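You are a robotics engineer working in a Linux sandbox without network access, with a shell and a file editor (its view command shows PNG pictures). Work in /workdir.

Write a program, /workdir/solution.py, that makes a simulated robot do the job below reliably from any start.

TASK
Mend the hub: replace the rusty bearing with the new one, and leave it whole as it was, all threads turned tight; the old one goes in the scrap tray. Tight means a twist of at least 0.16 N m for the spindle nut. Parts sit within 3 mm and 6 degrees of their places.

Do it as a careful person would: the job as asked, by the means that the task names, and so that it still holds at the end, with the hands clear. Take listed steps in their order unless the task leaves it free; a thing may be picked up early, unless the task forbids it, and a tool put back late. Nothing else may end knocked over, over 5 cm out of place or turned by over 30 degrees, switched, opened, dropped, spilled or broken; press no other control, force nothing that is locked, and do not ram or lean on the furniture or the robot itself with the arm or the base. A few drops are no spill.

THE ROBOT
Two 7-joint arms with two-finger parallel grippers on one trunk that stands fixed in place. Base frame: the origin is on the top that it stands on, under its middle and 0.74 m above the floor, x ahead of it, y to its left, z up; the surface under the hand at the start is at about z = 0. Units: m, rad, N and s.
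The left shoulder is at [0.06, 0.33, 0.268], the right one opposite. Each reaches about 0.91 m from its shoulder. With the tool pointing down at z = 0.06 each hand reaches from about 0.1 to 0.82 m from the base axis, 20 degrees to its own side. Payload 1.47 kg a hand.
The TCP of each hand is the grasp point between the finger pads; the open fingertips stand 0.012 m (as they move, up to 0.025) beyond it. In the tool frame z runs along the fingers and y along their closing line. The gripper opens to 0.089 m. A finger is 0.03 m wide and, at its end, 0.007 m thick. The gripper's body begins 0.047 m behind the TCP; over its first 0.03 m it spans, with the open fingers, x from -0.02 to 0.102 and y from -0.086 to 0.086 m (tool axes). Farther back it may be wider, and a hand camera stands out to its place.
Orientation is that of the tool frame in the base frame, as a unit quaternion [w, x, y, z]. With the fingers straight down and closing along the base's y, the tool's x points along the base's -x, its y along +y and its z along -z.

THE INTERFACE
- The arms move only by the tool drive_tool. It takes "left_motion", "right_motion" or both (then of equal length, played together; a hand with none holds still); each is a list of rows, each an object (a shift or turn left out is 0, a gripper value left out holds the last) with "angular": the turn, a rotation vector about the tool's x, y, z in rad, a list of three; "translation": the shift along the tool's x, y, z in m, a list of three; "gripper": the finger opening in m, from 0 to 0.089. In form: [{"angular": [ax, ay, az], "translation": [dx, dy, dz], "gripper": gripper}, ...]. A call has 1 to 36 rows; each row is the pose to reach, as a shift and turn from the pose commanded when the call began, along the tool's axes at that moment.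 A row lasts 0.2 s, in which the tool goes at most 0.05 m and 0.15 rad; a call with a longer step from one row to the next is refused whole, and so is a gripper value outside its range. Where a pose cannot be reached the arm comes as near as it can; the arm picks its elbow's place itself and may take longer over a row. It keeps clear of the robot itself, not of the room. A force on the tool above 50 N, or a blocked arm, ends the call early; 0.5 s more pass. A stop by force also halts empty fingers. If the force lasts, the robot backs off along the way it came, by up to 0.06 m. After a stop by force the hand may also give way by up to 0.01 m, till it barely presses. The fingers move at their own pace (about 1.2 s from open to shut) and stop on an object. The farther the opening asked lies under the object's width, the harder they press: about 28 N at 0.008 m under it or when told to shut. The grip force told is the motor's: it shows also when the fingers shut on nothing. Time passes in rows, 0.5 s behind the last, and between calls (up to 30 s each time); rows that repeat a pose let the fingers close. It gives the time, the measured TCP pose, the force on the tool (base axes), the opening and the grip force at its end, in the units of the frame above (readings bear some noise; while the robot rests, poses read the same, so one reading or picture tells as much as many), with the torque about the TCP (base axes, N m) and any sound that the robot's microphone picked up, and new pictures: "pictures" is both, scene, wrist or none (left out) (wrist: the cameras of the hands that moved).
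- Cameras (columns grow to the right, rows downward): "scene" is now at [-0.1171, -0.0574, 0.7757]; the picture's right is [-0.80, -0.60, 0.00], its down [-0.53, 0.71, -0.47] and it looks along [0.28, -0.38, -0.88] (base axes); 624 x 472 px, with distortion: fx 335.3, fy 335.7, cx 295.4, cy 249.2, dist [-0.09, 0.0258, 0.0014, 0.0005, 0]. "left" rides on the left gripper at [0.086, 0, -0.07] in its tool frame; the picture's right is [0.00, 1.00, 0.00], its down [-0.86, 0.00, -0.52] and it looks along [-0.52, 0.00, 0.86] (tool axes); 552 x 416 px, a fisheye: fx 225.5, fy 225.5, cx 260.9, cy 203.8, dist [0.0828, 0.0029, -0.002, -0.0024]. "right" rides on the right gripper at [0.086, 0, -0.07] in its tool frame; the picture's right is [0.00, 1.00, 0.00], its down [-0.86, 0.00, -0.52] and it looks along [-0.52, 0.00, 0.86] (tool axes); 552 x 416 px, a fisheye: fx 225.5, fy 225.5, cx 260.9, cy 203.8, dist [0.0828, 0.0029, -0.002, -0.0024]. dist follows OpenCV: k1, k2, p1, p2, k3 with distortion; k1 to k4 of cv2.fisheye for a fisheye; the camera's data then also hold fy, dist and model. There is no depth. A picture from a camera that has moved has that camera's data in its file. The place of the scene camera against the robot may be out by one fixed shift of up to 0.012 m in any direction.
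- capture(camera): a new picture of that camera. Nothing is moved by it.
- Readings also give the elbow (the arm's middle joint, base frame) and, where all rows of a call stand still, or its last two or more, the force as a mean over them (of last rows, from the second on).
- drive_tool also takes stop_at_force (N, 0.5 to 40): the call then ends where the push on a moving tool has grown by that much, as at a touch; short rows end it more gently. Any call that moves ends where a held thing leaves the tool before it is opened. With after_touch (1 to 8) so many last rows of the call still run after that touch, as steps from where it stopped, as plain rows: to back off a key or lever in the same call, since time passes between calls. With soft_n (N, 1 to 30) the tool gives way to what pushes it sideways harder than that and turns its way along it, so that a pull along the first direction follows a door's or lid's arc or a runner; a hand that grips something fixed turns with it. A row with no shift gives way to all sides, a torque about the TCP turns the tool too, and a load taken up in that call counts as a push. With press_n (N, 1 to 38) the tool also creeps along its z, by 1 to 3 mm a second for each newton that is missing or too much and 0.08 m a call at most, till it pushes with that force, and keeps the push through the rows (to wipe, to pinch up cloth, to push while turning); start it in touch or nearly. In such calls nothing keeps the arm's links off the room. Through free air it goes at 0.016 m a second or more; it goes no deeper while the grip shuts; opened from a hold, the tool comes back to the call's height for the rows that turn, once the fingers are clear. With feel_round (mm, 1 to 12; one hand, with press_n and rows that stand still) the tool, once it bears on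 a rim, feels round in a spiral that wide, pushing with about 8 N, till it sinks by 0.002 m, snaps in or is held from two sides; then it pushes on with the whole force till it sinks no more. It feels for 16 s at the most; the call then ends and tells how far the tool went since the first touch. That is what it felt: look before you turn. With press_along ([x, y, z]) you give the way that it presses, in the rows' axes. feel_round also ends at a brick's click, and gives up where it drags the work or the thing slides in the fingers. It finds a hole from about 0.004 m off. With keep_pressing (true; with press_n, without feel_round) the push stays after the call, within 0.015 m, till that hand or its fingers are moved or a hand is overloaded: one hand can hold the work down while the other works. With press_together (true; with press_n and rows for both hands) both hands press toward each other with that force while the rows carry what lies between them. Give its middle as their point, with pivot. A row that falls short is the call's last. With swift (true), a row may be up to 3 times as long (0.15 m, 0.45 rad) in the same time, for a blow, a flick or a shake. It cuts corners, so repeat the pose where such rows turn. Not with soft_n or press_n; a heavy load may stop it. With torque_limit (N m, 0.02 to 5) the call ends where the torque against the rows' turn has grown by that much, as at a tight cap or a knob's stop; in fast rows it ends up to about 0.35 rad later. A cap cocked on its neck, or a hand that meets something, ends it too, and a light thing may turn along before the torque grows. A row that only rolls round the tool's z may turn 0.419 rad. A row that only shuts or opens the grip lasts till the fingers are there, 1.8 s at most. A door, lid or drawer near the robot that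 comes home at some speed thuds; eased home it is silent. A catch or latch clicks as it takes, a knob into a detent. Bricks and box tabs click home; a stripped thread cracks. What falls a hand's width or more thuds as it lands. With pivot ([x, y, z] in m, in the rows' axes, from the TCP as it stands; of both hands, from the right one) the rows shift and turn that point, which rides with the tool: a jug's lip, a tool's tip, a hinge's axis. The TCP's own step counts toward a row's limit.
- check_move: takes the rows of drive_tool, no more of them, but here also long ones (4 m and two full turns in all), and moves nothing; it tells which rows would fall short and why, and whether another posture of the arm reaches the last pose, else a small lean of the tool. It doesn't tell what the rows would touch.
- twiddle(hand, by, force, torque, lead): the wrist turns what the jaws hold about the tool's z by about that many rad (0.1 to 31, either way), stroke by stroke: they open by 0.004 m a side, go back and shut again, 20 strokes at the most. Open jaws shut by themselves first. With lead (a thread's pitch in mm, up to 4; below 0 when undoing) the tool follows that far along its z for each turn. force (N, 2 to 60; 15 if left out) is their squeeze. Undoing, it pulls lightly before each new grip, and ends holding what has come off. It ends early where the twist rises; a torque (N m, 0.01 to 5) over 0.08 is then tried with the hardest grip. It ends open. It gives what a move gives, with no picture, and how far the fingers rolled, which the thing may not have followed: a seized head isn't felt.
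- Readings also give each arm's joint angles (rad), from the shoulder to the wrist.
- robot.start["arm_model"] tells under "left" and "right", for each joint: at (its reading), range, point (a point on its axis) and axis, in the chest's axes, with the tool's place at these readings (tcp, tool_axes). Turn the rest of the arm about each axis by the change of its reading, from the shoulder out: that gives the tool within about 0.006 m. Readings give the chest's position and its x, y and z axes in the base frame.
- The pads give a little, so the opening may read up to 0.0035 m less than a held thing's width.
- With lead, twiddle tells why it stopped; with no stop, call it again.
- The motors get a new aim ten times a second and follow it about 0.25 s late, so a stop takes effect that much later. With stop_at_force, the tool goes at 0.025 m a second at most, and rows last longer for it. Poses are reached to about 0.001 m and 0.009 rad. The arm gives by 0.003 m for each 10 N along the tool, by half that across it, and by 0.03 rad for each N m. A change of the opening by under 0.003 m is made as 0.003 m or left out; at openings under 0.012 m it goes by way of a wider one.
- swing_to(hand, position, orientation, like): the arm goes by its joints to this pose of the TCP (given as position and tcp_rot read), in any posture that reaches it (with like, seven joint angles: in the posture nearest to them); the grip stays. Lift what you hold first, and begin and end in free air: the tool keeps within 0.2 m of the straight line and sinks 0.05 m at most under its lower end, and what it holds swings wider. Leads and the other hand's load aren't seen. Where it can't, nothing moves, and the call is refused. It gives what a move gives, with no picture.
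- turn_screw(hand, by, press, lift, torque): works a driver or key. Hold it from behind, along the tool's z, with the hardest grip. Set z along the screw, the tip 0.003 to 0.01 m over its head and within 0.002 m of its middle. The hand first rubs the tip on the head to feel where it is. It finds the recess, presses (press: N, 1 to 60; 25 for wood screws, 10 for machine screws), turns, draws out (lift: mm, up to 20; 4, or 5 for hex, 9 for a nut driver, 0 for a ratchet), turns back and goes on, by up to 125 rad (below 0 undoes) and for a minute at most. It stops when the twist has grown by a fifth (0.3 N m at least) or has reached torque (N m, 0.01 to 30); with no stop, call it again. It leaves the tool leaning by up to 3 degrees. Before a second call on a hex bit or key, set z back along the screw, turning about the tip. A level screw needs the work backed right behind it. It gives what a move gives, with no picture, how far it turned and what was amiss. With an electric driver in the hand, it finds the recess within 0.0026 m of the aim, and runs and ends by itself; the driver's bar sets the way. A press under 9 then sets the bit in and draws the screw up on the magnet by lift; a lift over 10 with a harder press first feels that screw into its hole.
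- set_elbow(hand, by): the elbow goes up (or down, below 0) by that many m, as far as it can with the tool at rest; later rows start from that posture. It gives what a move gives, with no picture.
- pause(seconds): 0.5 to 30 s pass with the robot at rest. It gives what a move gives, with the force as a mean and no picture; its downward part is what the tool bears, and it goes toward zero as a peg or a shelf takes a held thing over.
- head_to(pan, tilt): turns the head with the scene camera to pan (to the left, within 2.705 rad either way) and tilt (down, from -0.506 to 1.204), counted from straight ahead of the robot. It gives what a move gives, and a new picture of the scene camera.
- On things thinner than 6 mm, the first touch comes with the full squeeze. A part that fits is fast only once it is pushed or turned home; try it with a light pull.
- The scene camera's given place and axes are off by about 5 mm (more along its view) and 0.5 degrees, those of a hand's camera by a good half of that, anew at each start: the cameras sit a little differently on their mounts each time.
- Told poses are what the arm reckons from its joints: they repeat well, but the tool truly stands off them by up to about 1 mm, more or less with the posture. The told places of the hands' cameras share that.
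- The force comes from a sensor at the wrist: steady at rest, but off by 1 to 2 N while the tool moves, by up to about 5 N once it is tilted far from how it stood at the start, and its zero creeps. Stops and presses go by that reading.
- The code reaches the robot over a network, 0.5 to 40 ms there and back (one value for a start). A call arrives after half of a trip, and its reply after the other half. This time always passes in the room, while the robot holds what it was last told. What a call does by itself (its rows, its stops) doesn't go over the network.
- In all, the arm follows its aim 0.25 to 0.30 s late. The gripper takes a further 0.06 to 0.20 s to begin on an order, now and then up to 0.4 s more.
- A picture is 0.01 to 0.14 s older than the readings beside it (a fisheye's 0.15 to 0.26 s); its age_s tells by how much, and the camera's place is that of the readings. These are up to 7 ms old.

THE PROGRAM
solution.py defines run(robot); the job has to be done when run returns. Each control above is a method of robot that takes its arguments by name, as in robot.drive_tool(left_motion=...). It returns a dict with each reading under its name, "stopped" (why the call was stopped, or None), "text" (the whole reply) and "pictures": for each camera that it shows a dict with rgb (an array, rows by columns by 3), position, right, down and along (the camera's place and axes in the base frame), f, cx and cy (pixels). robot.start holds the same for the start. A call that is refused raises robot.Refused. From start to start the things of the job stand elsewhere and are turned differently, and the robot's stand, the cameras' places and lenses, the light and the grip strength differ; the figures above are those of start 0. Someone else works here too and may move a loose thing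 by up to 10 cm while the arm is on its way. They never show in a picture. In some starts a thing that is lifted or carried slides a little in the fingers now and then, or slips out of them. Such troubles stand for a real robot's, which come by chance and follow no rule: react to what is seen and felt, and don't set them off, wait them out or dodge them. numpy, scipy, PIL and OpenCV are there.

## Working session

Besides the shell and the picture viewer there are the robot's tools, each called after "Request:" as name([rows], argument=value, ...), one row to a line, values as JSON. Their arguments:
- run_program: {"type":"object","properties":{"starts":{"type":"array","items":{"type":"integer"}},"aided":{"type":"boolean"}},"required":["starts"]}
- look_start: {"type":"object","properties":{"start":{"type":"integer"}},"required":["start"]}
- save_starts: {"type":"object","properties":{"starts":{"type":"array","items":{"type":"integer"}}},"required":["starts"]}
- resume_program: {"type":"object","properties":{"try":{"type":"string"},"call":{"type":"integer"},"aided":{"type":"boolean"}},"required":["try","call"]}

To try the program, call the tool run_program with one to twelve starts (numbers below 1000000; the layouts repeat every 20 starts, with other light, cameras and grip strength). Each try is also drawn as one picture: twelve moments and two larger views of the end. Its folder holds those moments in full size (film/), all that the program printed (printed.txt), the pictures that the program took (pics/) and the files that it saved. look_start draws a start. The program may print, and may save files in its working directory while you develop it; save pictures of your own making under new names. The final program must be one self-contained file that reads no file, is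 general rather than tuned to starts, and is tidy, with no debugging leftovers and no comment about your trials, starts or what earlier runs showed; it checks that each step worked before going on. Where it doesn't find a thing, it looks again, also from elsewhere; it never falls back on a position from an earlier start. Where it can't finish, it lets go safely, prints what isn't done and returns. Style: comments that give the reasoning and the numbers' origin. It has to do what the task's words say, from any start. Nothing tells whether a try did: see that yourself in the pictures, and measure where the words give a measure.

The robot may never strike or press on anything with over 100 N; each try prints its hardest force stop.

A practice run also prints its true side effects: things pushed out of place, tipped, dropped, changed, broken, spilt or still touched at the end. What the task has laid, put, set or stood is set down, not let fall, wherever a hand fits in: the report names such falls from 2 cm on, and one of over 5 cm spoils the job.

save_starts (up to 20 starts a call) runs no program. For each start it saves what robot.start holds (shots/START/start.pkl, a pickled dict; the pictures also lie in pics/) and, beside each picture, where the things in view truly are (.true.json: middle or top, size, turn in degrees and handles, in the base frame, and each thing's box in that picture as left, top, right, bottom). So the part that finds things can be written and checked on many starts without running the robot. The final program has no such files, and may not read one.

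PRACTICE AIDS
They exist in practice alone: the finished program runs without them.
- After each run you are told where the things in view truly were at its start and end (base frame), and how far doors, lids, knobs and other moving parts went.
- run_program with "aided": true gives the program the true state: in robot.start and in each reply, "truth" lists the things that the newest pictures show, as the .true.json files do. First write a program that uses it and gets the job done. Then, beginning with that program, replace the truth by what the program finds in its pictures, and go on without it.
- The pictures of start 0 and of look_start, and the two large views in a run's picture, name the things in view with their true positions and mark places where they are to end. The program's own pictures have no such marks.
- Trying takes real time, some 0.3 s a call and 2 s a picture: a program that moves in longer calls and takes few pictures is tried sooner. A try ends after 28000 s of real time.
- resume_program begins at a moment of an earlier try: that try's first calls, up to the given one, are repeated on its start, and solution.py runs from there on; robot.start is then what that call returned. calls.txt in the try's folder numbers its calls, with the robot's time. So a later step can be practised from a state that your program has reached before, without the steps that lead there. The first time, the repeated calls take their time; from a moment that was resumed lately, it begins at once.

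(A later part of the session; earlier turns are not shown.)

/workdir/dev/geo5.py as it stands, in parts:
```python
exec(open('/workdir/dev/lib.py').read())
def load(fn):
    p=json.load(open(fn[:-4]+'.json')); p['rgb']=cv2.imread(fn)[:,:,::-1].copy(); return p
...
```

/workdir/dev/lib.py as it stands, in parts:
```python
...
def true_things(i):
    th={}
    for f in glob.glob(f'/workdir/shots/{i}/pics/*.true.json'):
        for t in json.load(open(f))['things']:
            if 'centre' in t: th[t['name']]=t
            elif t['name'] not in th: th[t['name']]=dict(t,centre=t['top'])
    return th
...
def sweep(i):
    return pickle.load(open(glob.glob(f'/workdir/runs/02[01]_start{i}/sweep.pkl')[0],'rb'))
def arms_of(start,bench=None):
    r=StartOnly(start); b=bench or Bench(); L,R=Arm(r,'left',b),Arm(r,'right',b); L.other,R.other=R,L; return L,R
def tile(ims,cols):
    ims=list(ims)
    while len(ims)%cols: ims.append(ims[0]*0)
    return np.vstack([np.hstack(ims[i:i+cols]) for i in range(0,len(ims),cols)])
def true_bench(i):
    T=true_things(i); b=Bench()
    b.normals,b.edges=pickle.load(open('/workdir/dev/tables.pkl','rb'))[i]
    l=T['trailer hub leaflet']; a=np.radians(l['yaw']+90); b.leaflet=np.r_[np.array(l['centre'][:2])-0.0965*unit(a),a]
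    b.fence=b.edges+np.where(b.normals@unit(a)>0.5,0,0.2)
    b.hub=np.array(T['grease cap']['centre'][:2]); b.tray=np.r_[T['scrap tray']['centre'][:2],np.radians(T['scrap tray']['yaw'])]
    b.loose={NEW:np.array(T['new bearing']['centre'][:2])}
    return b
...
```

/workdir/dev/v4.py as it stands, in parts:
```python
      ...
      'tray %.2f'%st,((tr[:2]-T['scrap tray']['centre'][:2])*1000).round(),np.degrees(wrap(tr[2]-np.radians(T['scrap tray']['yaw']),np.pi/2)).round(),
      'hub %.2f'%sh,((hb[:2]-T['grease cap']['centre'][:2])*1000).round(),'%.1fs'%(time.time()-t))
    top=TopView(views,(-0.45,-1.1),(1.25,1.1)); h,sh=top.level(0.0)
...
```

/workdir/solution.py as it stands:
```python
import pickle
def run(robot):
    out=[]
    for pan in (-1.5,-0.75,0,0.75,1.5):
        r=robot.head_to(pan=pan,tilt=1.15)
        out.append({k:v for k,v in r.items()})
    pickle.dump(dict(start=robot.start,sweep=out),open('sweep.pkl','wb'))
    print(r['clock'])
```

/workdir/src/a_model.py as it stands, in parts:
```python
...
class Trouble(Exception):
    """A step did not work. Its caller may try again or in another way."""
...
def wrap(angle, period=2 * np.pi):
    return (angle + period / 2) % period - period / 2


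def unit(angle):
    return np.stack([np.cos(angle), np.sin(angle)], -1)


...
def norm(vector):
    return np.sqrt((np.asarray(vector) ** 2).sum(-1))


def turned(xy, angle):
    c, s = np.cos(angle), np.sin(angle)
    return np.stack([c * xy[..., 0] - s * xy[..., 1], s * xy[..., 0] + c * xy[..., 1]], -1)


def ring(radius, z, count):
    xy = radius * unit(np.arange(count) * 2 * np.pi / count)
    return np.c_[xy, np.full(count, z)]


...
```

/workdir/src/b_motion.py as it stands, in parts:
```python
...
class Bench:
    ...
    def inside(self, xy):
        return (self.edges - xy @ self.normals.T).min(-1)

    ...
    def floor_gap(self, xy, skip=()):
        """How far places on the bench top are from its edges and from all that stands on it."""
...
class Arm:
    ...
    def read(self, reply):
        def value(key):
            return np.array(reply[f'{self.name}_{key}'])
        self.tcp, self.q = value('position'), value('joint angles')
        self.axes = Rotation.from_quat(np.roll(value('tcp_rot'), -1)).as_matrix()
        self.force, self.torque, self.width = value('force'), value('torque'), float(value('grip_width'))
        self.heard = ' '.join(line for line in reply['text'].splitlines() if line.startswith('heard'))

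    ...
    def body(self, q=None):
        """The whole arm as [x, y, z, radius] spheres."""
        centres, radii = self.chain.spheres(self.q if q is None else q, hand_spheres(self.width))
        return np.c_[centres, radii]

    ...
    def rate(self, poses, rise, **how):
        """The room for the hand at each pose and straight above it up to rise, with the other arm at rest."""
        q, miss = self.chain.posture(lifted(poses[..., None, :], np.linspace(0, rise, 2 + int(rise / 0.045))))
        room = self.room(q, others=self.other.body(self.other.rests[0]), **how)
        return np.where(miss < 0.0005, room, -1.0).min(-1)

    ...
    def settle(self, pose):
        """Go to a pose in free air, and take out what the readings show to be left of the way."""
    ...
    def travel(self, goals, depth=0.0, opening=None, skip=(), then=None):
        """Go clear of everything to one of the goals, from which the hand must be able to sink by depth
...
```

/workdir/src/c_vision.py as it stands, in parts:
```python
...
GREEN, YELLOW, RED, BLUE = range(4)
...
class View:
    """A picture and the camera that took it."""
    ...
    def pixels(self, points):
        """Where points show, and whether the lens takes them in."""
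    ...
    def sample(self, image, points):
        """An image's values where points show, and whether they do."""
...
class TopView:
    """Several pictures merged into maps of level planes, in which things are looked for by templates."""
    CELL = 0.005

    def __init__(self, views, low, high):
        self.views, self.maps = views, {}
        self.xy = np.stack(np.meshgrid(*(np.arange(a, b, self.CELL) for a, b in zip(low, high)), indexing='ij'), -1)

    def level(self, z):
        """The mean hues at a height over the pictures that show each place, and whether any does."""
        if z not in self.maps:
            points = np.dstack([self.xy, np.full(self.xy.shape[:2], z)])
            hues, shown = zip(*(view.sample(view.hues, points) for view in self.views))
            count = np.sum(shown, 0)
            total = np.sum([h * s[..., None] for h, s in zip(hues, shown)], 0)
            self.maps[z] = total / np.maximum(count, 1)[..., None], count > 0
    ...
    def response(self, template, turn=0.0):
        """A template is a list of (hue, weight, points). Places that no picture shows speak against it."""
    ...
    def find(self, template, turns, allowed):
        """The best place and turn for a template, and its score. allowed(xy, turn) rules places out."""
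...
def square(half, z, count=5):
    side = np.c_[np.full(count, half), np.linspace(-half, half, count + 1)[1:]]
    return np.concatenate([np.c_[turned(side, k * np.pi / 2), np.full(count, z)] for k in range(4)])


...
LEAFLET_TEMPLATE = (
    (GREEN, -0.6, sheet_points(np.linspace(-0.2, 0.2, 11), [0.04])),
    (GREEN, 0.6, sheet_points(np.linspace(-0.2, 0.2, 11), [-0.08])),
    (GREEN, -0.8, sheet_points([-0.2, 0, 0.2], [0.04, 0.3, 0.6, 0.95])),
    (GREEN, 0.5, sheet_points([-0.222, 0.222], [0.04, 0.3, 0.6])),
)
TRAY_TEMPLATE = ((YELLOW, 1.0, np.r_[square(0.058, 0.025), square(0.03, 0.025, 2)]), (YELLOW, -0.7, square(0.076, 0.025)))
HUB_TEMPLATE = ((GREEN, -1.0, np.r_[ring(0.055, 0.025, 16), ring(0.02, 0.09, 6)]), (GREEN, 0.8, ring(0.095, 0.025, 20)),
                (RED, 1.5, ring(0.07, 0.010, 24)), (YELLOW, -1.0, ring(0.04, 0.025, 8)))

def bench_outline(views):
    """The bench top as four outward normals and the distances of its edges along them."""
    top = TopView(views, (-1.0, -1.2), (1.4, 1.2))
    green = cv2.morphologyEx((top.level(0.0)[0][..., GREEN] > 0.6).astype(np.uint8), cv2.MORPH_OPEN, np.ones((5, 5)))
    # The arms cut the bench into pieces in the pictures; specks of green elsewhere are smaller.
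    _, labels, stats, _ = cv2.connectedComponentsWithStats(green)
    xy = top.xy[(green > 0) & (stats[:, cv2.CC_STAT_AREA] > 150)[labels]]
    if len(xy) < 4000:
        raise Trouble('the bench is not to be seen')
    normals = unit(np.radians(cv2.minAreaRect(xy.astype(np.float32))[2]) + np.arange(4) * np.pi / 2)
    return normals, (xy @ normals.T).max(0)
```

View /workdir/pics/m1.png

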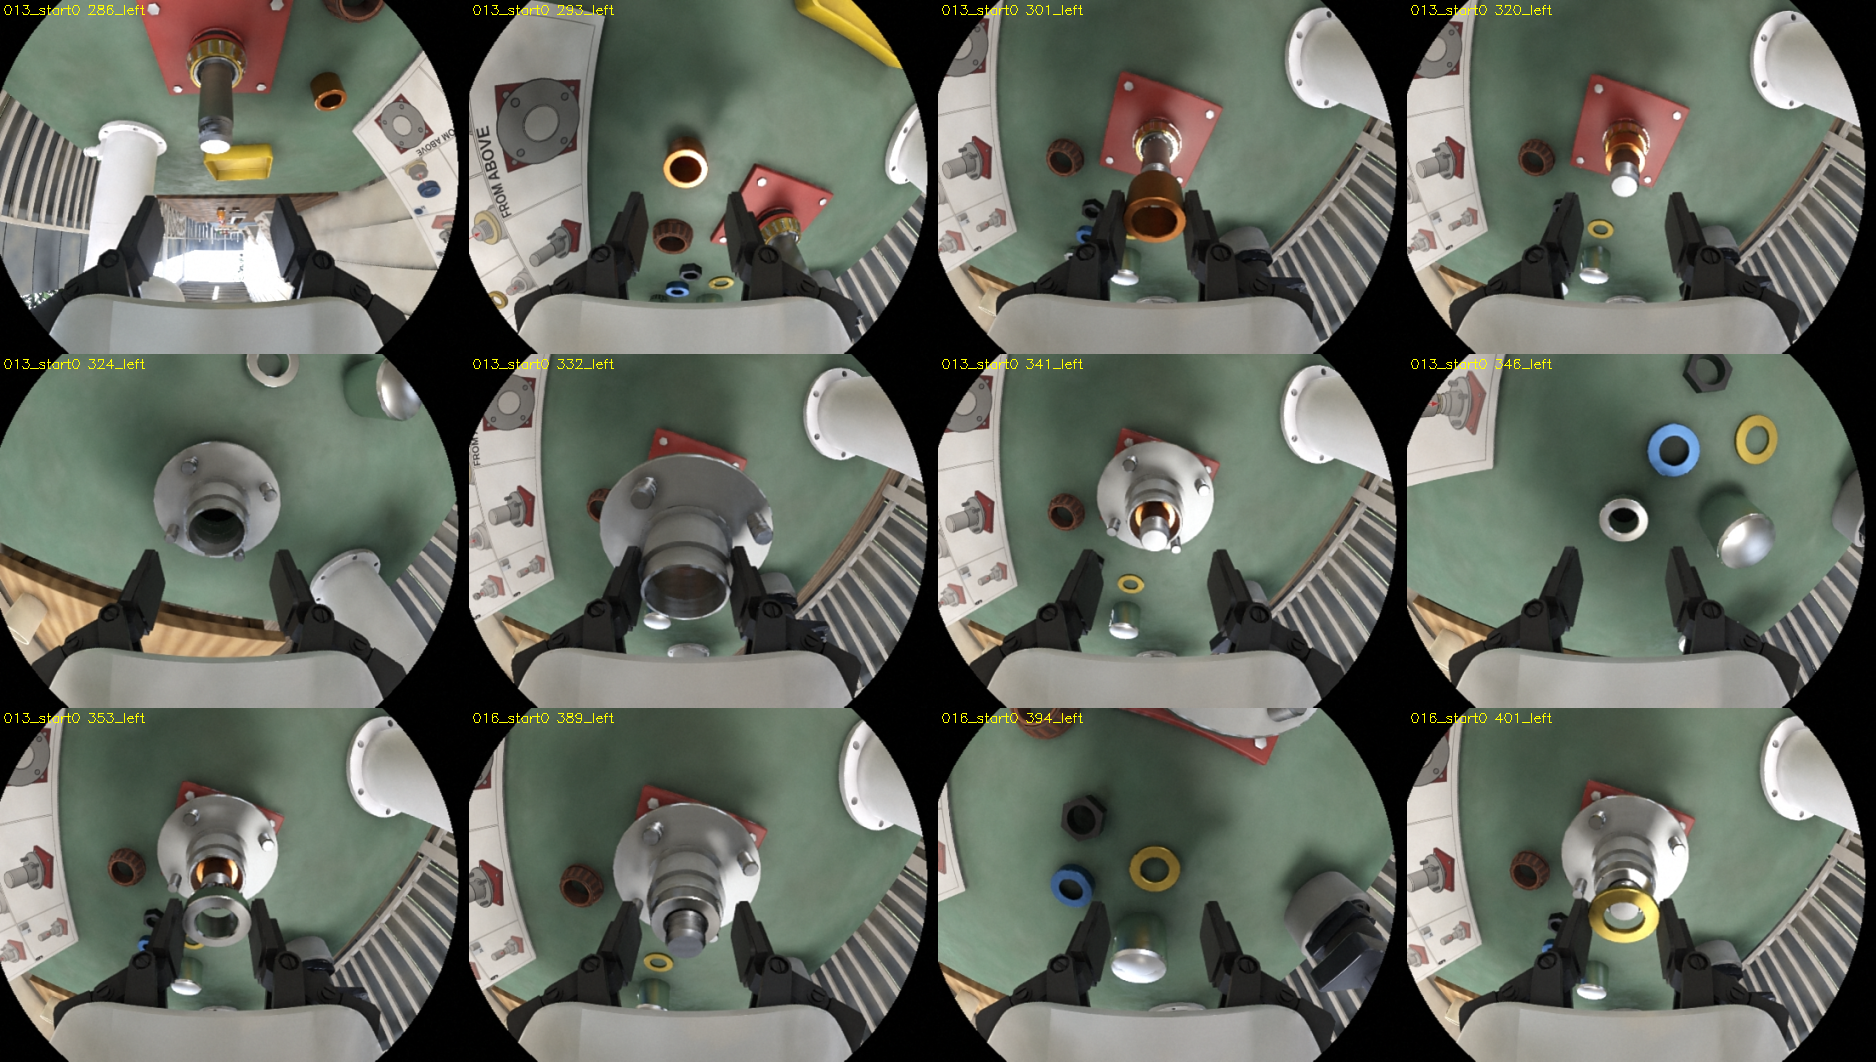

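```bash
cd /workdir; cat > dev/v5.py <<'EOF'
exec(open('/workdir/dev/lib.py').read())
import time
def corners(z,r): return np.concatenate([np.c_[turned(np.array([[r,r],[r,r-0.015],[r-0.015,r]]),k*np.pi/2),np.full(3,z)] for k in range(4)])
HT=((GREEN,-1.0,np.r_[ring(0.056,0.03,16),ring(0.02,0.10,6)]),(GREEN,0.8,np.r_[square(0.082,0.02,4)]),(RED,1.5,corners(0.01,0.055)),(RED,-1.0,ring(0.056,0.04,16)),(YELLOW,-1.0,ring(0.04,0.03,8)))
NT=((GREEN,-1.0,np.r_[ring(0.021,0.005,10),ring(0.016,0.015,8)]),(GREEN,1.0,ring(0.037,0.01,16)))
ims=[]
for i in range(20):
    d=sweep(i); L,R=arms_of(d['start']); t=time.time()
    S=np.r_[L.body(),R.body(),TRUNK]
    views=[View(r['pictures']['scene'],S) for r in d['sweep']]+[View(p,S) for p in d['start']['pictures'].values()]
    b=true_bench(i); N,E=b.normals,b.edges; T=true_things(i)
    cs=np.array([N[k]*E[k]+N[(k+1)%4]*E[(k+1)%4] for k in range(4)])
    top=TopView(views,cs.min(0)-0.05,cs.max(0)+0.05)
    hb,sh=top.find(HT,np.radians(np.arange(0,90,6)),lambda xy,t:b.inside(xy)>0.04)
    yaw=np.radians(T['alloy hub body']['yaw']); b.plate=hb[2]; true_new=b.loose.pop(NEW); th=b.hub; b.hub=hb[:2]
    ok=b.floor_gap(top.xy)>0.0
    nw,sn=top.find(NT,[0],lambda xy,t:ok)
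    n2,s2=top.find(NT,[0],lambda xy,t:ok&(norm(xy-nw[:2])>0.05))
    print(i,'hub %.2f'%sh,((hb[:2]-th)*1000).round(),np.degrees(wrap(hb[2]-yaw,np.pi/2)).round(),'new %.2f (next %.2f)'%(sn,s2),((nw[:2]-true_new)*1000).round(),'%.1fs'%(time.time()-t))
EOF
python3 dev/v5.py
```

```text
0 hub 1.45 [8. 1.] 0.0 new 0.65 (next 0.45) [11. -1.] 0.6s
1 hub 1.39 [ 3. -0.] 0.0 new 0.75 (next 0.42) [8. 3.] 0.5s
2 hub 1.47 [5. 2.] 0.0 new 0.71 (next 0.37) [-2.  4.] 0.5s
3 hub 1.19 [-2.  5.] -3.0 new 0.49 (next 0.41) [-346.  545.] 0.8s
4 hub 1.36 [9. 3.] 0.0 new 0.52 (next 0.41) [8. 7.] 0.5s
5 hub 1.59 [ 3. -0.] 0.0 new 0.64 (next 0.40) [11. -3.] 0.5s
6 hub 1.27 [-5. -2.] 3.0 new 0.75 (next 0.41) [-1. -4.] 0.8s
7 hub 0.94 [3. 3.] 0.0 new 0.62 (next 0.38) [11.  7.] 0.5s
8 hub 1.30 [  4. -10.] 3.0 new 0.62 (next 0.54) [-137.  758.] 0.8s
9 hub 1.24 [ 8. -4.] -9.0 new 0.84 (next 0.38) [ 3. -4.] 0.8s
10 hub 1.30 [-3.  2.] 3.0 new 0.50 (next 0.37) [-7.  5.] 0.7s
11 hub 1.53 [-2. -0.] 0.0 new 0.82 (next 0.49) [2. 3.] 0.5s
12 hub 1.22 [ 3. -2.] -3.0 new 0.40 (next 0.39) [ 6. -4.] 0.8s
13 hub 1.57 [-1.  3.] 0.0 new 0.54 (next 0.46) [12. -1.] 0.5s
14 hub 1.06 [10. -9.] -9.0 new 0.45 (next 0.37) [ 4. -6.] 0.9s
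15 hub 1.22 [ 7. -3.] -9.0 new 0.76 (next 0.39) [ 2. -3.] 0.8s
16 hub 1.24 [ 2. -4.] -3.0 new 0.54 (next 0.50) [ 6. -7.] 0.9s
17 hub 1.20 [ 3. -5.] 6.0 new 0.51 (next 0.40) [-5. -6.] 0.5s
18 hub 1.19 [ 6. -7.] -3.0 new 0.55 (next 0.45) [ 4. -9.] 0.9s
19 hub 1.45 [ 4. -8.] -3.0 new 0.53 (next 0.37) [ 5. -8.] 0.8s
```

```bash
cd /workdir; cat > dev/v6.py <<'EOF'
exec(open('/workdir/dev/lib.py').read())
ims=[]
for i in range(20):
    d=sweep(i); L,R=arms_of(d['start'])
    S=np.r_[L.body(),R.body(),TRUNK]
    views=[View(r['pictures']['scene'],S) for r in d['sweep']]+[View(p,S) for p in d['start']['pictures'].values()]
    b=true_bench(i); c=np.r_[b.loose[NEW],0.01]
    g=np.arange(0.07,-0.07,-0.001); P=np.stack([*np.meshgrid(g+c[0],g+c[1],indexing='ij'),np.full((len(g),len(g)),0.01)],-1)
    row=[]
    for v in views:
        im,sh=v.sample(v.rgb,P)
        if v.sample(v.rgb,c[None])[1][0] or (v.pixels(c[None])[1][0] and im[70,70].sum()>0):
            h=v.sample(v.hues,P)[0][...,0]
            im=im.astype('u1')[:,:,::-1].copy(); im[~sh]//=2; cv2.putText(im,f'{i}'+'h'*v.fisheye,(3,14),0,0.45,(0,255,255),1)
            row.append((sh.mean(),np.hstack([im,np.dstack([h*sh*255]*3).astype('u1')])))
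    row=[r for _,r in sorted(row,key=lambda r:-r[0])][:2]
    while len(row)<2: row.append(np.zeros((len(g),2*len(g),3),'u1'))
    ims.append(np.hstack(row))
cv2.imwrite('/workdir/pics/m1.png',tile(ims,3))
EOF
python3 dev/v6.py
```

```text
(no output)
```

View /workdir/pics/m1.png

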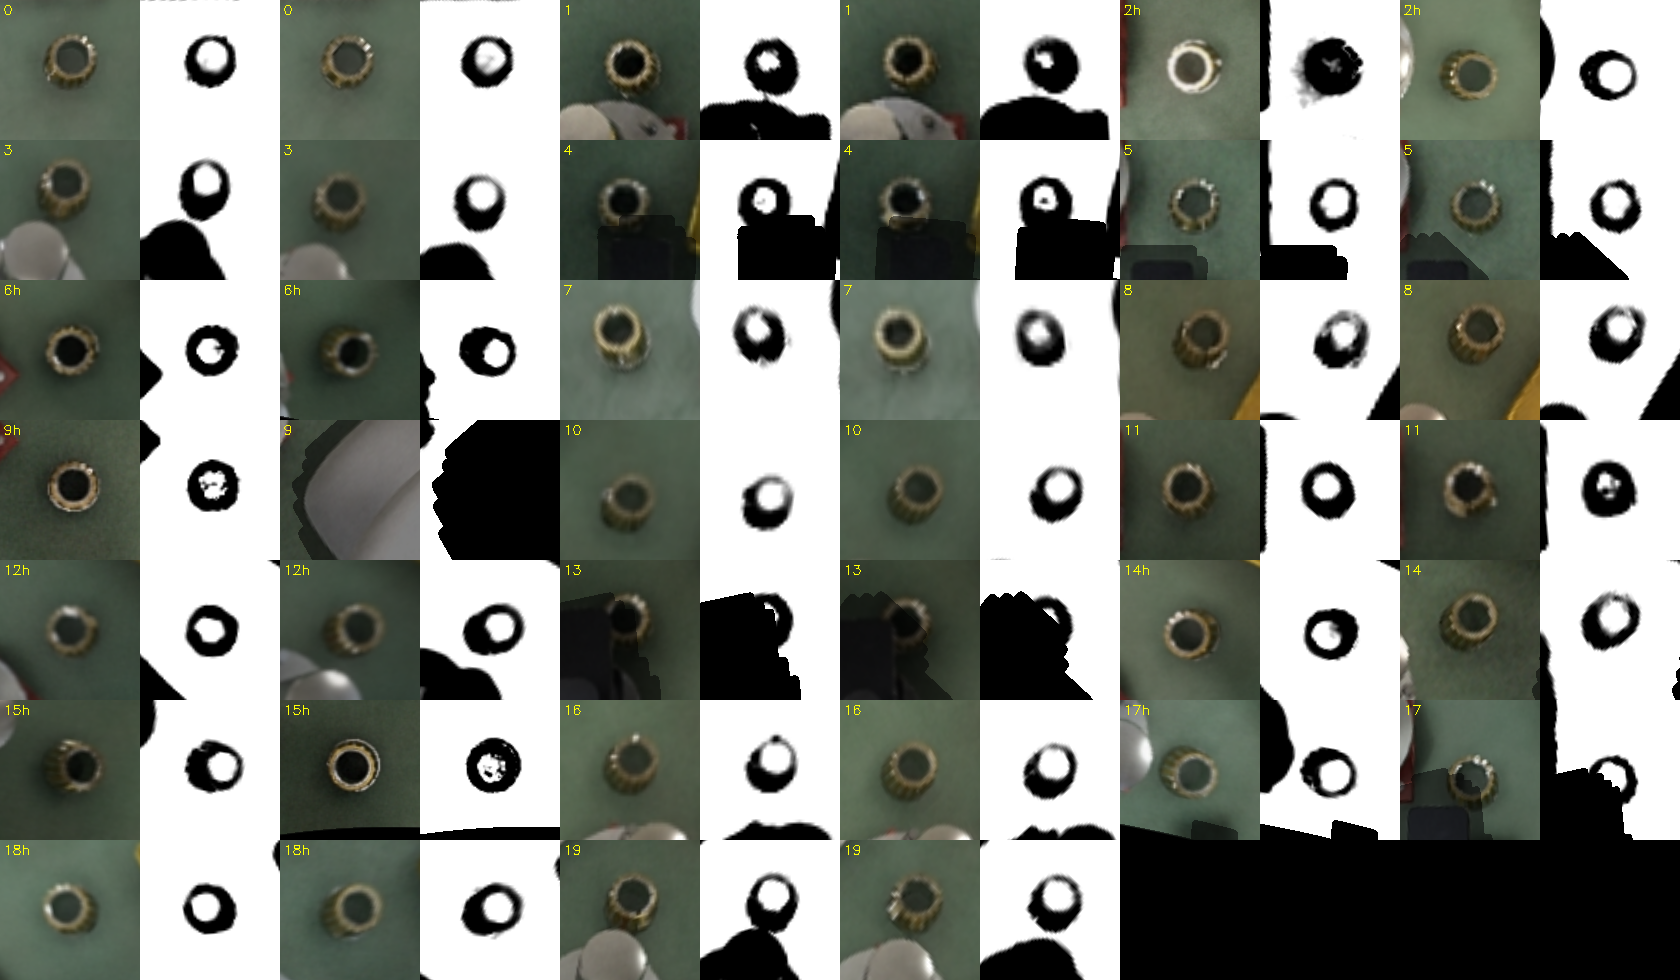

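```bash
cd /workdir; python3 - <<'EOF'
import re
s=open('src/c_vision.py').read()
s=s.replace('''    CELL = 0.005

    def __init__(self, views, low, high):
        self.views, self.maps = views, {}
        self.xy = np.stack(np.meshgrid(*(np.arange(a, b, self.CELL) for a, b in zip(low, high)), indexing='ij'), -1)
''','''
    def __init__(self, views, low, high, cell=0.005):
        self.views, self.cell, self.maps = views, cell, {}
        self.xy = np.stack(np.meshgrid(*(np.arange(a, b, cell) for a, b in zip(low, high)), indexing='ij'), -1)
''').replace('self.CELL','self.cell')
open('src/c_vision.py','w').write(s)
EOF
cat > dev/v5.py <<'EOF'
exec(open('/workdir/dev/lib.py').read())
import time
NT=((GREEN,-1.0,np.r_[ring(0.0195,0.016,16)]),(GREEN,1.0,ring(0.036,0.01,16)))
ims=[]
for i in range(20):
    d=sweep(i); L,R=arms_of(d['start']); t=time.time()
    S=np.r_[L.body(),R.body(),TRUNK]
    views=[View(r['pictures']['scene'],S) for r in d['sweep']]+[View(p,S) for p in d['start']['pictures'].values()]
    b=true_bench(i); N,E=b.normals,b.edges; T=true_things(i)
    cs=np.array([N[k]*E[k]+N[(k+1)%4]*E[(k+1)%4] for k in range(4)])
    b.plate=np.radians(T['alloy hub body']['yaw']); true_new=b.loose.pop(NEW)
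    tops=[TopView([v],cs.min(0),cs.max(0),0.003) for v in views]; xy=tops[0].xy
    ok=b.floor_gap(xy)>0.0
    sc=np.where(ok,np.max([tp.response(NT) for tp in tops],0),-9)
    near=norm(xy-true_new)<0.03
    a=np.where(near,sc,-9); c=np.unravel_index(a.argmax(),a.shape); o=np.where(near,-9,sc); c2=np.unravel_index(o.argmax(),o.shape)
    print(i,'new %.2f (next %.2f)'%(a.max(),o.max()),((xy[c]-true_new)*1000).round(),xy[c2].round(2),'%.3f'%b.floor_gap(xy[c2]),'%.1fs'%(time.time()-t))
EOF
python3 dev/v5.py
```

```text
0 new 0.98 (next 0.56) [9. 1.] [ 0.29 -0.19] 0.006 0.6s
1 new 0.97 (next 0.41) [ 6. -3.] [0.66 0.65] 0.007 0.5s
2 new 0.94 (next 0.52) [3. 0.] [ 0.22 -0.05] 0.037 0.4s
3 new 0.99 (next 0.58) [-3.  1.] [-0.02 -0.33] 0.003 0.8s
4 new 0.78 (next 0.52) [14.  1.] [0.24 0.24] 0.007 0.4s
5 new 0.97 (next 0.50) [ 5. -4.] [0.24 0.12] 0.003 0.4s
6 new 1.00 (next 0.61) [ 2. -3.] [-0.02 -0.34] 0.002 0.7s
7 new 0.88 (next 0.79) [5. 7.] [0.68 0.08] 0.064 0.4s
8 new 0.99 (next 0.50) [3. 1.] [ 0.36 -0.37] 0.009 0.7s
9 new 1.00 (next 0.62) [ 4. -1.] [ 0.35 -0.29] 0.029 0.7s
10 new 0.99 (next 0.54) [1. 0.] [-0.02 -0.33] 0.002 0.7s
11 new 1.00 (next 0.56) [1. 2.] [0.29 0.3 ] 0.002 0.4s
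12 new 1.00 (next 0.57) [-2. -2.] [ 0.35 -0.26] 0.009 0.8s
13 new 0.58 (next 0.51) [13.  6.] [ 0.27 -0.2 ] 0.001 0.4s
14 new 1.00 (next 0.66) [-3. -0.] [ 0.26 -0.2 ] 0.004 0.7s
15 new 1.00 (next 0.68) [ 5. -2.] [ 0.34 -0.28] 0.017 0.7s
16 new 0.99 (next 0.59) [-2.  1.] [ 0.25 -0.29] 0.011 0.7s
17 new 0.91 (next 0.55) [-3.  0.] [0.13 0.17] 0.015 0.4s
18 new 0.98 (next 0.70) [ 3. -1.] [ 0.34 -0.27] 0.014 0.7s
19 new 1.00 (next 0.50) [  2. -11.] [ 0.57 -0.29] 0.006 0.7s
```

```bash
cd /workdir; python3 - <<'EOF'
s=open('src/c_vision.py').read()
a=s.index('HUB_TEMPLATE'); b=s.index('def bench_outline')
s=s[:a]+'''PLATE_CORNERS = np.array([(*turned(np.array(xy), k * np.pi / 2), 0.010)
                          for k in range(4) for xy in ((0.055, 0.055), (0.055, 0.04), (0.04, 0.055))])
HUB_TEMPLATE = ((GREEN, -1.0, np.r_[ring(0.056, 0.03, 16), ring(0.02, 0.10, 6)]), (GREEN, 0.8, square(0.082, 0.02, 4)),
                (RED, 1.5, PLATE_CORNERS), (RED, -1.0, ring(0.056, 0.04, 16)), (YELLOW, -1.0, ring(0.04, 0.03, 8)))


'''+s[b:]
open('src/c_vision.py','w').write(s)
EOF
cat > src/d_eyes.py <<'EOF'


# ---------------------------------------------------------------------------------------------
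# Finding things
# ---------------------------------------------------------------------------------------------

HUB_LOOK = 0.17     # of the TCP for a look at the hub: the fingertips stay 2 cm above the cap


class Eyes:
    def __init__(self, robot, arms, bench):
        self.robot, self.arms, self.bench = robot, arms, bench

    def view(self, picture):
        return View(picture, np.concatenate([TRUNK] + [arm.body() for arm in self.arms]))

    def look(self, arm):
        return self.view(self.robot.capture(camera=arm.name)['pictures'][arm.name])

    def sweep(self):
        return [self.view(self.robot.head_to(pan=pan, tilt=1.15)['pictures']['scene']) for pan in (-1.5, -0.75, 0, 0.75, 1.5)]

    def survey(self):
        bench = self.bench
        views = self.sweep()
        bench.normals, bench.edges = bench_outline(views)
        views += [self.view(picture) for picture in self.robot.start['pictures'].values()]
        corners = bench.normals * bench.edges[:, None]
        corners += np.roll(corners, 1, 0)
        top = TopView(views, corners.min(0) - 0.05, corners.max(0) + 0.05)

        def stands(xy, turn):
            prop, *ends = turned(np.array([(LEAFLET_DEPTH / 2, 0), (0, LEAFLET_HALF), (0, -LEAFLET_HALF)]), turn)
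            return np.minimum.reduce([bench.inside(xy + prop) - 0.06] + [bench.inside(xy + end) + 0.01 for end in ends]) > 0
        bench.leaflet, _ = top.find(LEAFLET_TEMPLATE, np.radians(np.arange(0, 360, 4)), stands)
        # The bench stands against a wall, which is behind the leaflet.
        bench.fence = bench.edges + np.where(bench.normals @ unit(bench.leaflet[2]) > 0.5, 0.0, 0.2)
        quarter = np.radians(np.arange(0, 90, 5))
        bench.tray, _ = top.find(TRAY_TEMPLATE, quarter, lambda xy, _: bench.inside(xy) > 0.04)
        hub, _ = top.find(HUB_TEMPLATE, quarter, lambda xy, _: bench.inside(xy) > 0.04)
        bench.hub, bench.plate = hub[:2], hub[2]
        tops = [TopView([view], corners.min(0), corners.max(0), 0.003) for view in views]
        template = ((GREEN, -1.0, ring(0.0195, 0.016, 16)), (GREEN, 1.0, ring(0.036, 0.01, 16)))
        score = np.where(bench.floor_gap(tops[0].xy) > 0, np.max([top.response(template) for top in tops], 0), -9)
        bench.loose[NEW] = tops[0].xy[np.unravel_index(score.argmax(), score.shape)]

    def locate_hub(self, arm, home):
        bench = self.bench
        for turn in (0.0, 1.5, -1.5, 0.0):
            poses = np.array([[*bench.hub, HUB_LOOK, home + turn * share, 0] for share in (1, 0.75, 0.5, 0.25)])
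            roomy = arm.rate(poses, 0.0) > 0.002
            if roomy.any():
                arm.settle(arm.travel(poses[[roomy.argmax()]], opening=0.089))
                self.fit_hub(arm, self.look(arm))

    def locate(self, arm, part):
        self.fit_part(arm, part, self.look(arm))

    def locate_tray(self, arm):
        self.fit_tray(arm, self.look(arm))

    def check_top(self, arm, part):
        self.fit_top(arm, part, self.look(arm))

    def check_grip(self, arm):
        self.fit_grip(arm, self.look(arm))
EOF
cat > src/z_dev.py <<'EOF'


# ================= development only =================
import pickle, time, traceback
NAMES = {CAP: 'grease cap', RETAINER: 'blue nut retainer', NUT: 'spindle nut', WASHER: 'thick spindle washer', OUTER: 'small outer bearing',
         BODY: 'alloy hub body', SPACER: 'copper spacer sleeve', RUSTY: 'rusty bearing', NEW: 'new bearing'}
LOG, TRUTH, STATE = [], {}, {}


def note_truth(reply):
    t = reply.get('truth') or []
    if isinstance(t, dict):
        t = t.get('things', [])
    for thing in t:
        if 'centre' in thing:
            TRUTH[thing['name']] = dict(thing, at=len(LOG))
    return t


class Spy:
    def __init__(self, robot):
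        self._r, self.start, self.Refused = robot, robot.start, robot.Refused
        note_truth(robot.start)

    def __getattr__(self, name):
        f = getattr(self._r, name)

        def call(**kw):
            where = [fr.name for fr in traceback.extract_stack()[:-1]]
            where = where[where.index('attempt') + 1:] if 'attempt' in where else where[-4:]
            job = STATE.get('job')
            entry = dict(call=name, where=where, step=STATE.get('step'), cpu=time.process_time(),
                         kw={k: ((len(v), v[-1]) if k.endswith('motion') else v) for k, v in kw.items()})
            LOG.append(entry)
            reply = f(**kw)
            entry['reply'] = {k: v for k, v in reply.items() if k != 'pictures'}
            entry['cams'] = {c: {k: v for k, v in p.items() if k != 'rgb'} for c, p in (reply.get('pictures') or {}).items()}
            if entry['cams']:
                note_truth(reply)
                if job:
                    b = job.bench
                    entry['state'] = dict(hub=b.hub, plate=b.plate, tray=b.tray, loose={p.name: v for p, v in b.loose.items()},
                                          spin={p.name: v for p, v in b.spin.items()}, fitted=[p.name for p in b.fitted],
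                                          arms={a.name: dict(q=a.q, tcp=a.tcp, axes=a.axes, width=a.width,
                                                             grip=a.grip and (a.grip.part.name, a.grip.lean, a.grip.foot)) for a in job.arms})
            return reply
        return call


def truth_of(part):
    t = TRUTH.get(NAMES[part])
    if t is None:
        raise Trouble(f'no truth for {part.name}')
    if t['at'] != len(LOG):
        print('stale truth', part.name, len(LOG) - t['at'])
    return t


def fit_hub(self, arm, view):
    t = truth_of(BODY)
    self.bench.hub, self.bench.plate = np.array(t['centre'][:2]), np.radians(t['yaw'])
    self.bench.spin[BODY] = np.radians(t['yaw'])


def fit_part(self, arm, part, view):
    t = truth_of(part)
    if part in self.bench.loose and norm(self.bench.loose[part] - t['centre'][:2]) > 0.004:
        print('  off', part.name, ((t['centre'][:2] - self.bench.loose[part]) * 1000).round(), 'tilt', t['tilt'])
    self.bench.loose[part] = np.array(t['centre'][:2])
    self.bench.spin[part] = np.radians(t['yaw'] + 30 * (part is NUT))


def fit_tray(self, arm, view):
    t = TRUTH['scrap tray']
    self.bench.tray = np.r_[t['centre'][:2], np.radians(t['yaw'])]


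def fit_top(self, arm, part, view):
    if part is NUT:
        self.bench.spin[NUT] = np.radians(truth_of(part)['yaw'] + 30)


def fit_grip(self, arm, view):
    part = arm.grip.part
    t = truth_of(part)
    foot = (np.array(t['centre']) - [0, 0, part.height / 2] - arm.tcp) @ arm.axes
    off = (foot - arm.grip.foot) @ arm.axes.T
    if norm(off) > 0.0016 or t['tilt'] > 1:
        print('  in hand', part.name, ((foot - arm.grip.foot) * 1000).round(1), 'tilt', t['tilt'])
    if norm(off) > 0.002:
        arm.grip = replace(arm.grip, foot=(foot[0], 0.0, foot[2]))


if STUB:
    for f in (fit_hub, fit_part, fit_tray, fit_top, fit_grip):
        setattr(Eyes, f.__name__, f)

_attempt, _run = Job.attempt, run


def attempt(self, step, arguments):
    STATE['job'], STATE['step'] = self, ' '.join([getattr(step, '__name__', '')] + [a.name for a in arguments])
    return _attempt(self, step, arguments)


Job.attempt = attempt


def run(robot):
    try:
        _run(Spy(robot))
    except Exception:
        print(traceback.format_exc()[-1500:])
    finally:
        last = [e for e in LOG if 'reply' in e]
        print('calls', len(LOG), 'clock', last and last[-1]['reply'].get('clock'), 'cpu %.0f' % time.process_time(), 'step', STATE.get('step'))
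        if not STATE.get('mock'):
            pickle.dump(dict(start={k: v for k, v in robot.start.items() if k != 'pictures'}, log=LOG), open('log.pkl', 'wb'))
EOF
cat > build.sh <<'EOF'
#!/bin/bash
# usage: build.sh final | stub | dev
cd /workdir
if [ "$1" = final ]; then cat src/[a-y]_*.py > solution.py
else ( cat src/[a-y]_*.py; echo; echo "STUB = $([ "$1" = stub ] && echo True || echo False)"; cat src/z_dev.py ) > solution.py; fi
python3 -m py_compile solution.py && echo built $1
EOF
chmod +x build.sh; ./build.sh stub; python3 - <<'EOF'
import pickle
d=pickle.load(open('/workdir/runs/020_start0/sweep.pkl','rb'))
r=d['sweep'][0]
print({k:(v if k!='pictures' else list(v)) for k,v in r.items()})
EOF
cat dev/base.py | sed -n 1,80p
```

```text
built stub
{'stopped': None, 'text': 'clock: 1.4\nleft_position: [0.4626, -0.016, 0.3157]\nleft_tcp_rot: [0.0, 0.0, 1.0, 0.0]\nleft_force: [0.0, 0.0, 0.0]\nleft_torque: [0.0, 0.01, -0.01]\nleft_grip_width: 0.0888\nleft_finger_force: 0.2\nleft_joint angles: [0.592, 0.182, 0.134, 1.569, -0.024, 1.393, -2.414]\nleft_elbow: [0.1421, 0.266, 0.5472]\nright_position: [0.3812, -0.5001, 0.3706]\nright_tcp_rot: [0.0, -0.001, 1.0, -0.001]\nright_force: [0.0, 0.0, 0.0]\nright_torque: [0.0, 0.0, 0.0]\nright_grip_width: 0.0888\nright_finger_force: 0.1\nright_joint angles: [-1.066, -0.429, 0.443, 2.002, 0.178, 1.532, 2.473]\nright_elbow: [0.042, -0.2501, 0.5542]\nchest position: [-0.0001, -0.0, 0.268]\nchest axes: [[1.0, 0.0, 0.0], [0.0, 1.0, 0.0], [0.0, 0.0, 1.0]]\nhead pan, tilt: [-1.499, 1.152]', 'clock': 1.4, 'left_position': [0.4626, -0.016, 0.3157], 'left_tcp_rot': [0.0, 0.0, 1.0, 0.0], 'left_force': [0.0, 0.0, 0.0], 'left_torque': [0.0, 0.01, -0.01], 'left_grip_width': 0.0888, 'left_finger_force': 0.2, 'left_joint angles': [0.592, 0.182,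 0.134, 1.569, -0.024, 1.393, -2.414], 'left_elbow': [0.1421, 0.266, 0.5472], 'right_position': [0.3812, -0.5001, 0.3706], 'right_tcp_rot': [0.0, -0.001, 1.0, -0.001], 'right_force': [0.0, 0.0, 0.0], 'right_torque': [0.0, 0.0, 0.0], 'right_grip_width': 0.0888, 'right_finger_force': 0.1, 'right_joint angles': [-1.066, -0.429, 0.443, 2.002, 0.178, 1.532, 2.473], 'right_elbow': [0.042, -0.2501, 0.5542], 'chest position': [-0.0001, -0.0, 0.268], 'chest axes': [[1.0, 0.0, 0.0], [0.0, 1.0, 0.0], [0.0, 0.0, 1.0]], 'head pan, tilt': [-1.499, 1.152], 'truth': [{'name': 'new bearing', 'centre': [0.094, -0.178, 0.01], 'size': [0.053, 0.053, 0.02], 'yaw': -148.0, 'tilt': 0, 'foot_top_z': [0.0, 0.02]}, {'name': 'alloy hub body', 'centre': [0.222, -0.155, 0.053], 'size': [0.128, 0.128, 0.066], 'yaw': -90.0, 'tilt': 0, 'foot_top_z': [0.02, 0.086]}, {'name': 'grease cap', 'centre': [0.222, -0.155, 0.102], 'size': [0.056, 0.056, 0.056], 'yaw': -90.0, 'tilt': 0, 'foot_top_z': [0.074, 0.13]}, {'name': 'scrap tray', 'top': [0.258, -0.426, 0.004], 'size': [0.116, 0.116], 'yaw': -82.0}, {'name': 'trailer hub leaflet', 'centre': [0.538, -0.085, 0.133], 'size': [0.42, 0.193, 0.265], 'yaw': -88.0, 'tilt': 0, 'foot_top_z': [0.0, 0.265]}, {'name': 'scrap tray', 'centre': [0.258, -0.426, 0.015], 'size': [0.13, 0.13, 0.03], 'yaw': -82.0, 'tilt': 0, 'foot_top_z': [0.0, 0.03]}], 'pictures': ['scene']}
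import numpy as np, cv2, pickle, json
from scipy.spatial.transform import Rotation as Rot

def quat_R(q): return Rot.from_quat([q[1],q[2],q[3],q[0]]).as_matrix()
def R_quat(R):
    x,y,z,w=Rot.from_matrix(R).as_quat(); return [float(w),float(x),float(y),float(z)]
def Rz(a): return Rot.from_rotvec([0,0,a]).as_matrix()
DOWN=np.diag([-1.,1,-1])
def down(yaw,pitch=0.0): return Rz(yaw)@DOWN@Rot.from_rotvec([0,pitch,0]).as_matrix()
CAM=np.array([0.086,0,-0.07])

class Arm:
    def __init__(s,robot,hand):
        s.r=robot; s.h=hand; s.last=robot.start
        s.p=np.array(robot.start[hand+'_position']); s.R=quat_R(robot.start[hand+'_tcp_rot'])
    def rd(s,k): return np.array(s.last[s.h+'_'+k])
    def sync(s,rep):
        s.last=rep; s.p=s.rd('position'); s.R=quat_R(s.rd('tcp_rot'))
    def show(s,tag=''):
        print(tag,'t',s.last['clock'],'p',s.rd('position'),'F',s.rd('force'),'T',s.rd('torque'),'w',s.rd('grip_width'),s.rd('finger_force'),'stop',(s.last['stopped'] or '')[:90])
    def rows(s,p,R,step=0.045,ang=0.14,n=None):
        d=s.R.T@(np.array(p)-s.p); a=Rot.from_matrix(s.R.T@R).as_rotvec()
        n=n or max(1,int(np.ceil(max(np.linalg.norm(d)/step,np.linalg.norm(a)/ang))))
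        return [dict(translation=(d*k/n).tolist(),angular=(a*k/n).tolist()) for k in range(1,n+1)]
    def move(s,p,R=None,grip=None,step=0.045,hold=0,**kw):
        R=s.R if R is None else R
        while True:
            rows=s.rows(p,R,step)
            part=rows[:36-hold]
            final=len(part)==len(rows)
            if final: part=part+[dict(part[-1]) for _ in range(hold)]
            if grip is not None:
                for r in part: r['gripper']=grip
            rep=s.r.drive_tool(**{s.h+'_motion':part},**kw)
            s.last=rep
            if rep['stopped']:
                s.sync(rep); return rep
            s.p=s.p+s.R@np.array(part[-1]['translation']); s.R=s.R@Rot.from_rotvec(part[-1]['angular']).as_matrix()
            if 'out of reach' in rep['text'] or np.linalg.norm(s.p-s.rd('position'))>0.012 : extra(rep); raise RuntimeError('short')
            if final: return rep
    def grip(s,w):
        s.last=s.r.drive_tool(**{s.h+'_motion':[dict(gripper=w)]}); return s.last
    def swing(s,p,R,like=None):
        kw={} if like is None else dict(like=list(like))
        rep=s.r.swing_to(hand=s.h,position=[float(v) for v in p],orientation=R_quat(R),**kw); s.sync(rep); return rep
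    def pic(s):
        return s.r.capture(camera=s.h)['pictures'][s.h]

def truth(rep,only=''):
    for t in rep.get('truth') or []:
        if 'centre' in t and 'leaflet' not in t['name'] and only in t['name']: print('   TRUE',t['name'],t['centre'],t['size'],t['yaw'],t['tilt'],t['foot_top_z'],{k:v for k,v in t.items() if k not in('name','centre','size','yaw','tilt','foot_top_z','box')})
def extra(rep):
    known=('clock','left_','right_','chest','head')
    t=[l for l in rep['text'].split('\n') if not l.startswith(known) and 'joints allow' not in l and 'stops so far' not in l and not l.startswith('stopped in')]
    if t: print('   TEXT',t)
def tip(w): return 0.0124+np.sqrt(0.055**2-(0.035465-(0.089-w)/2)**2)-0.042039
```

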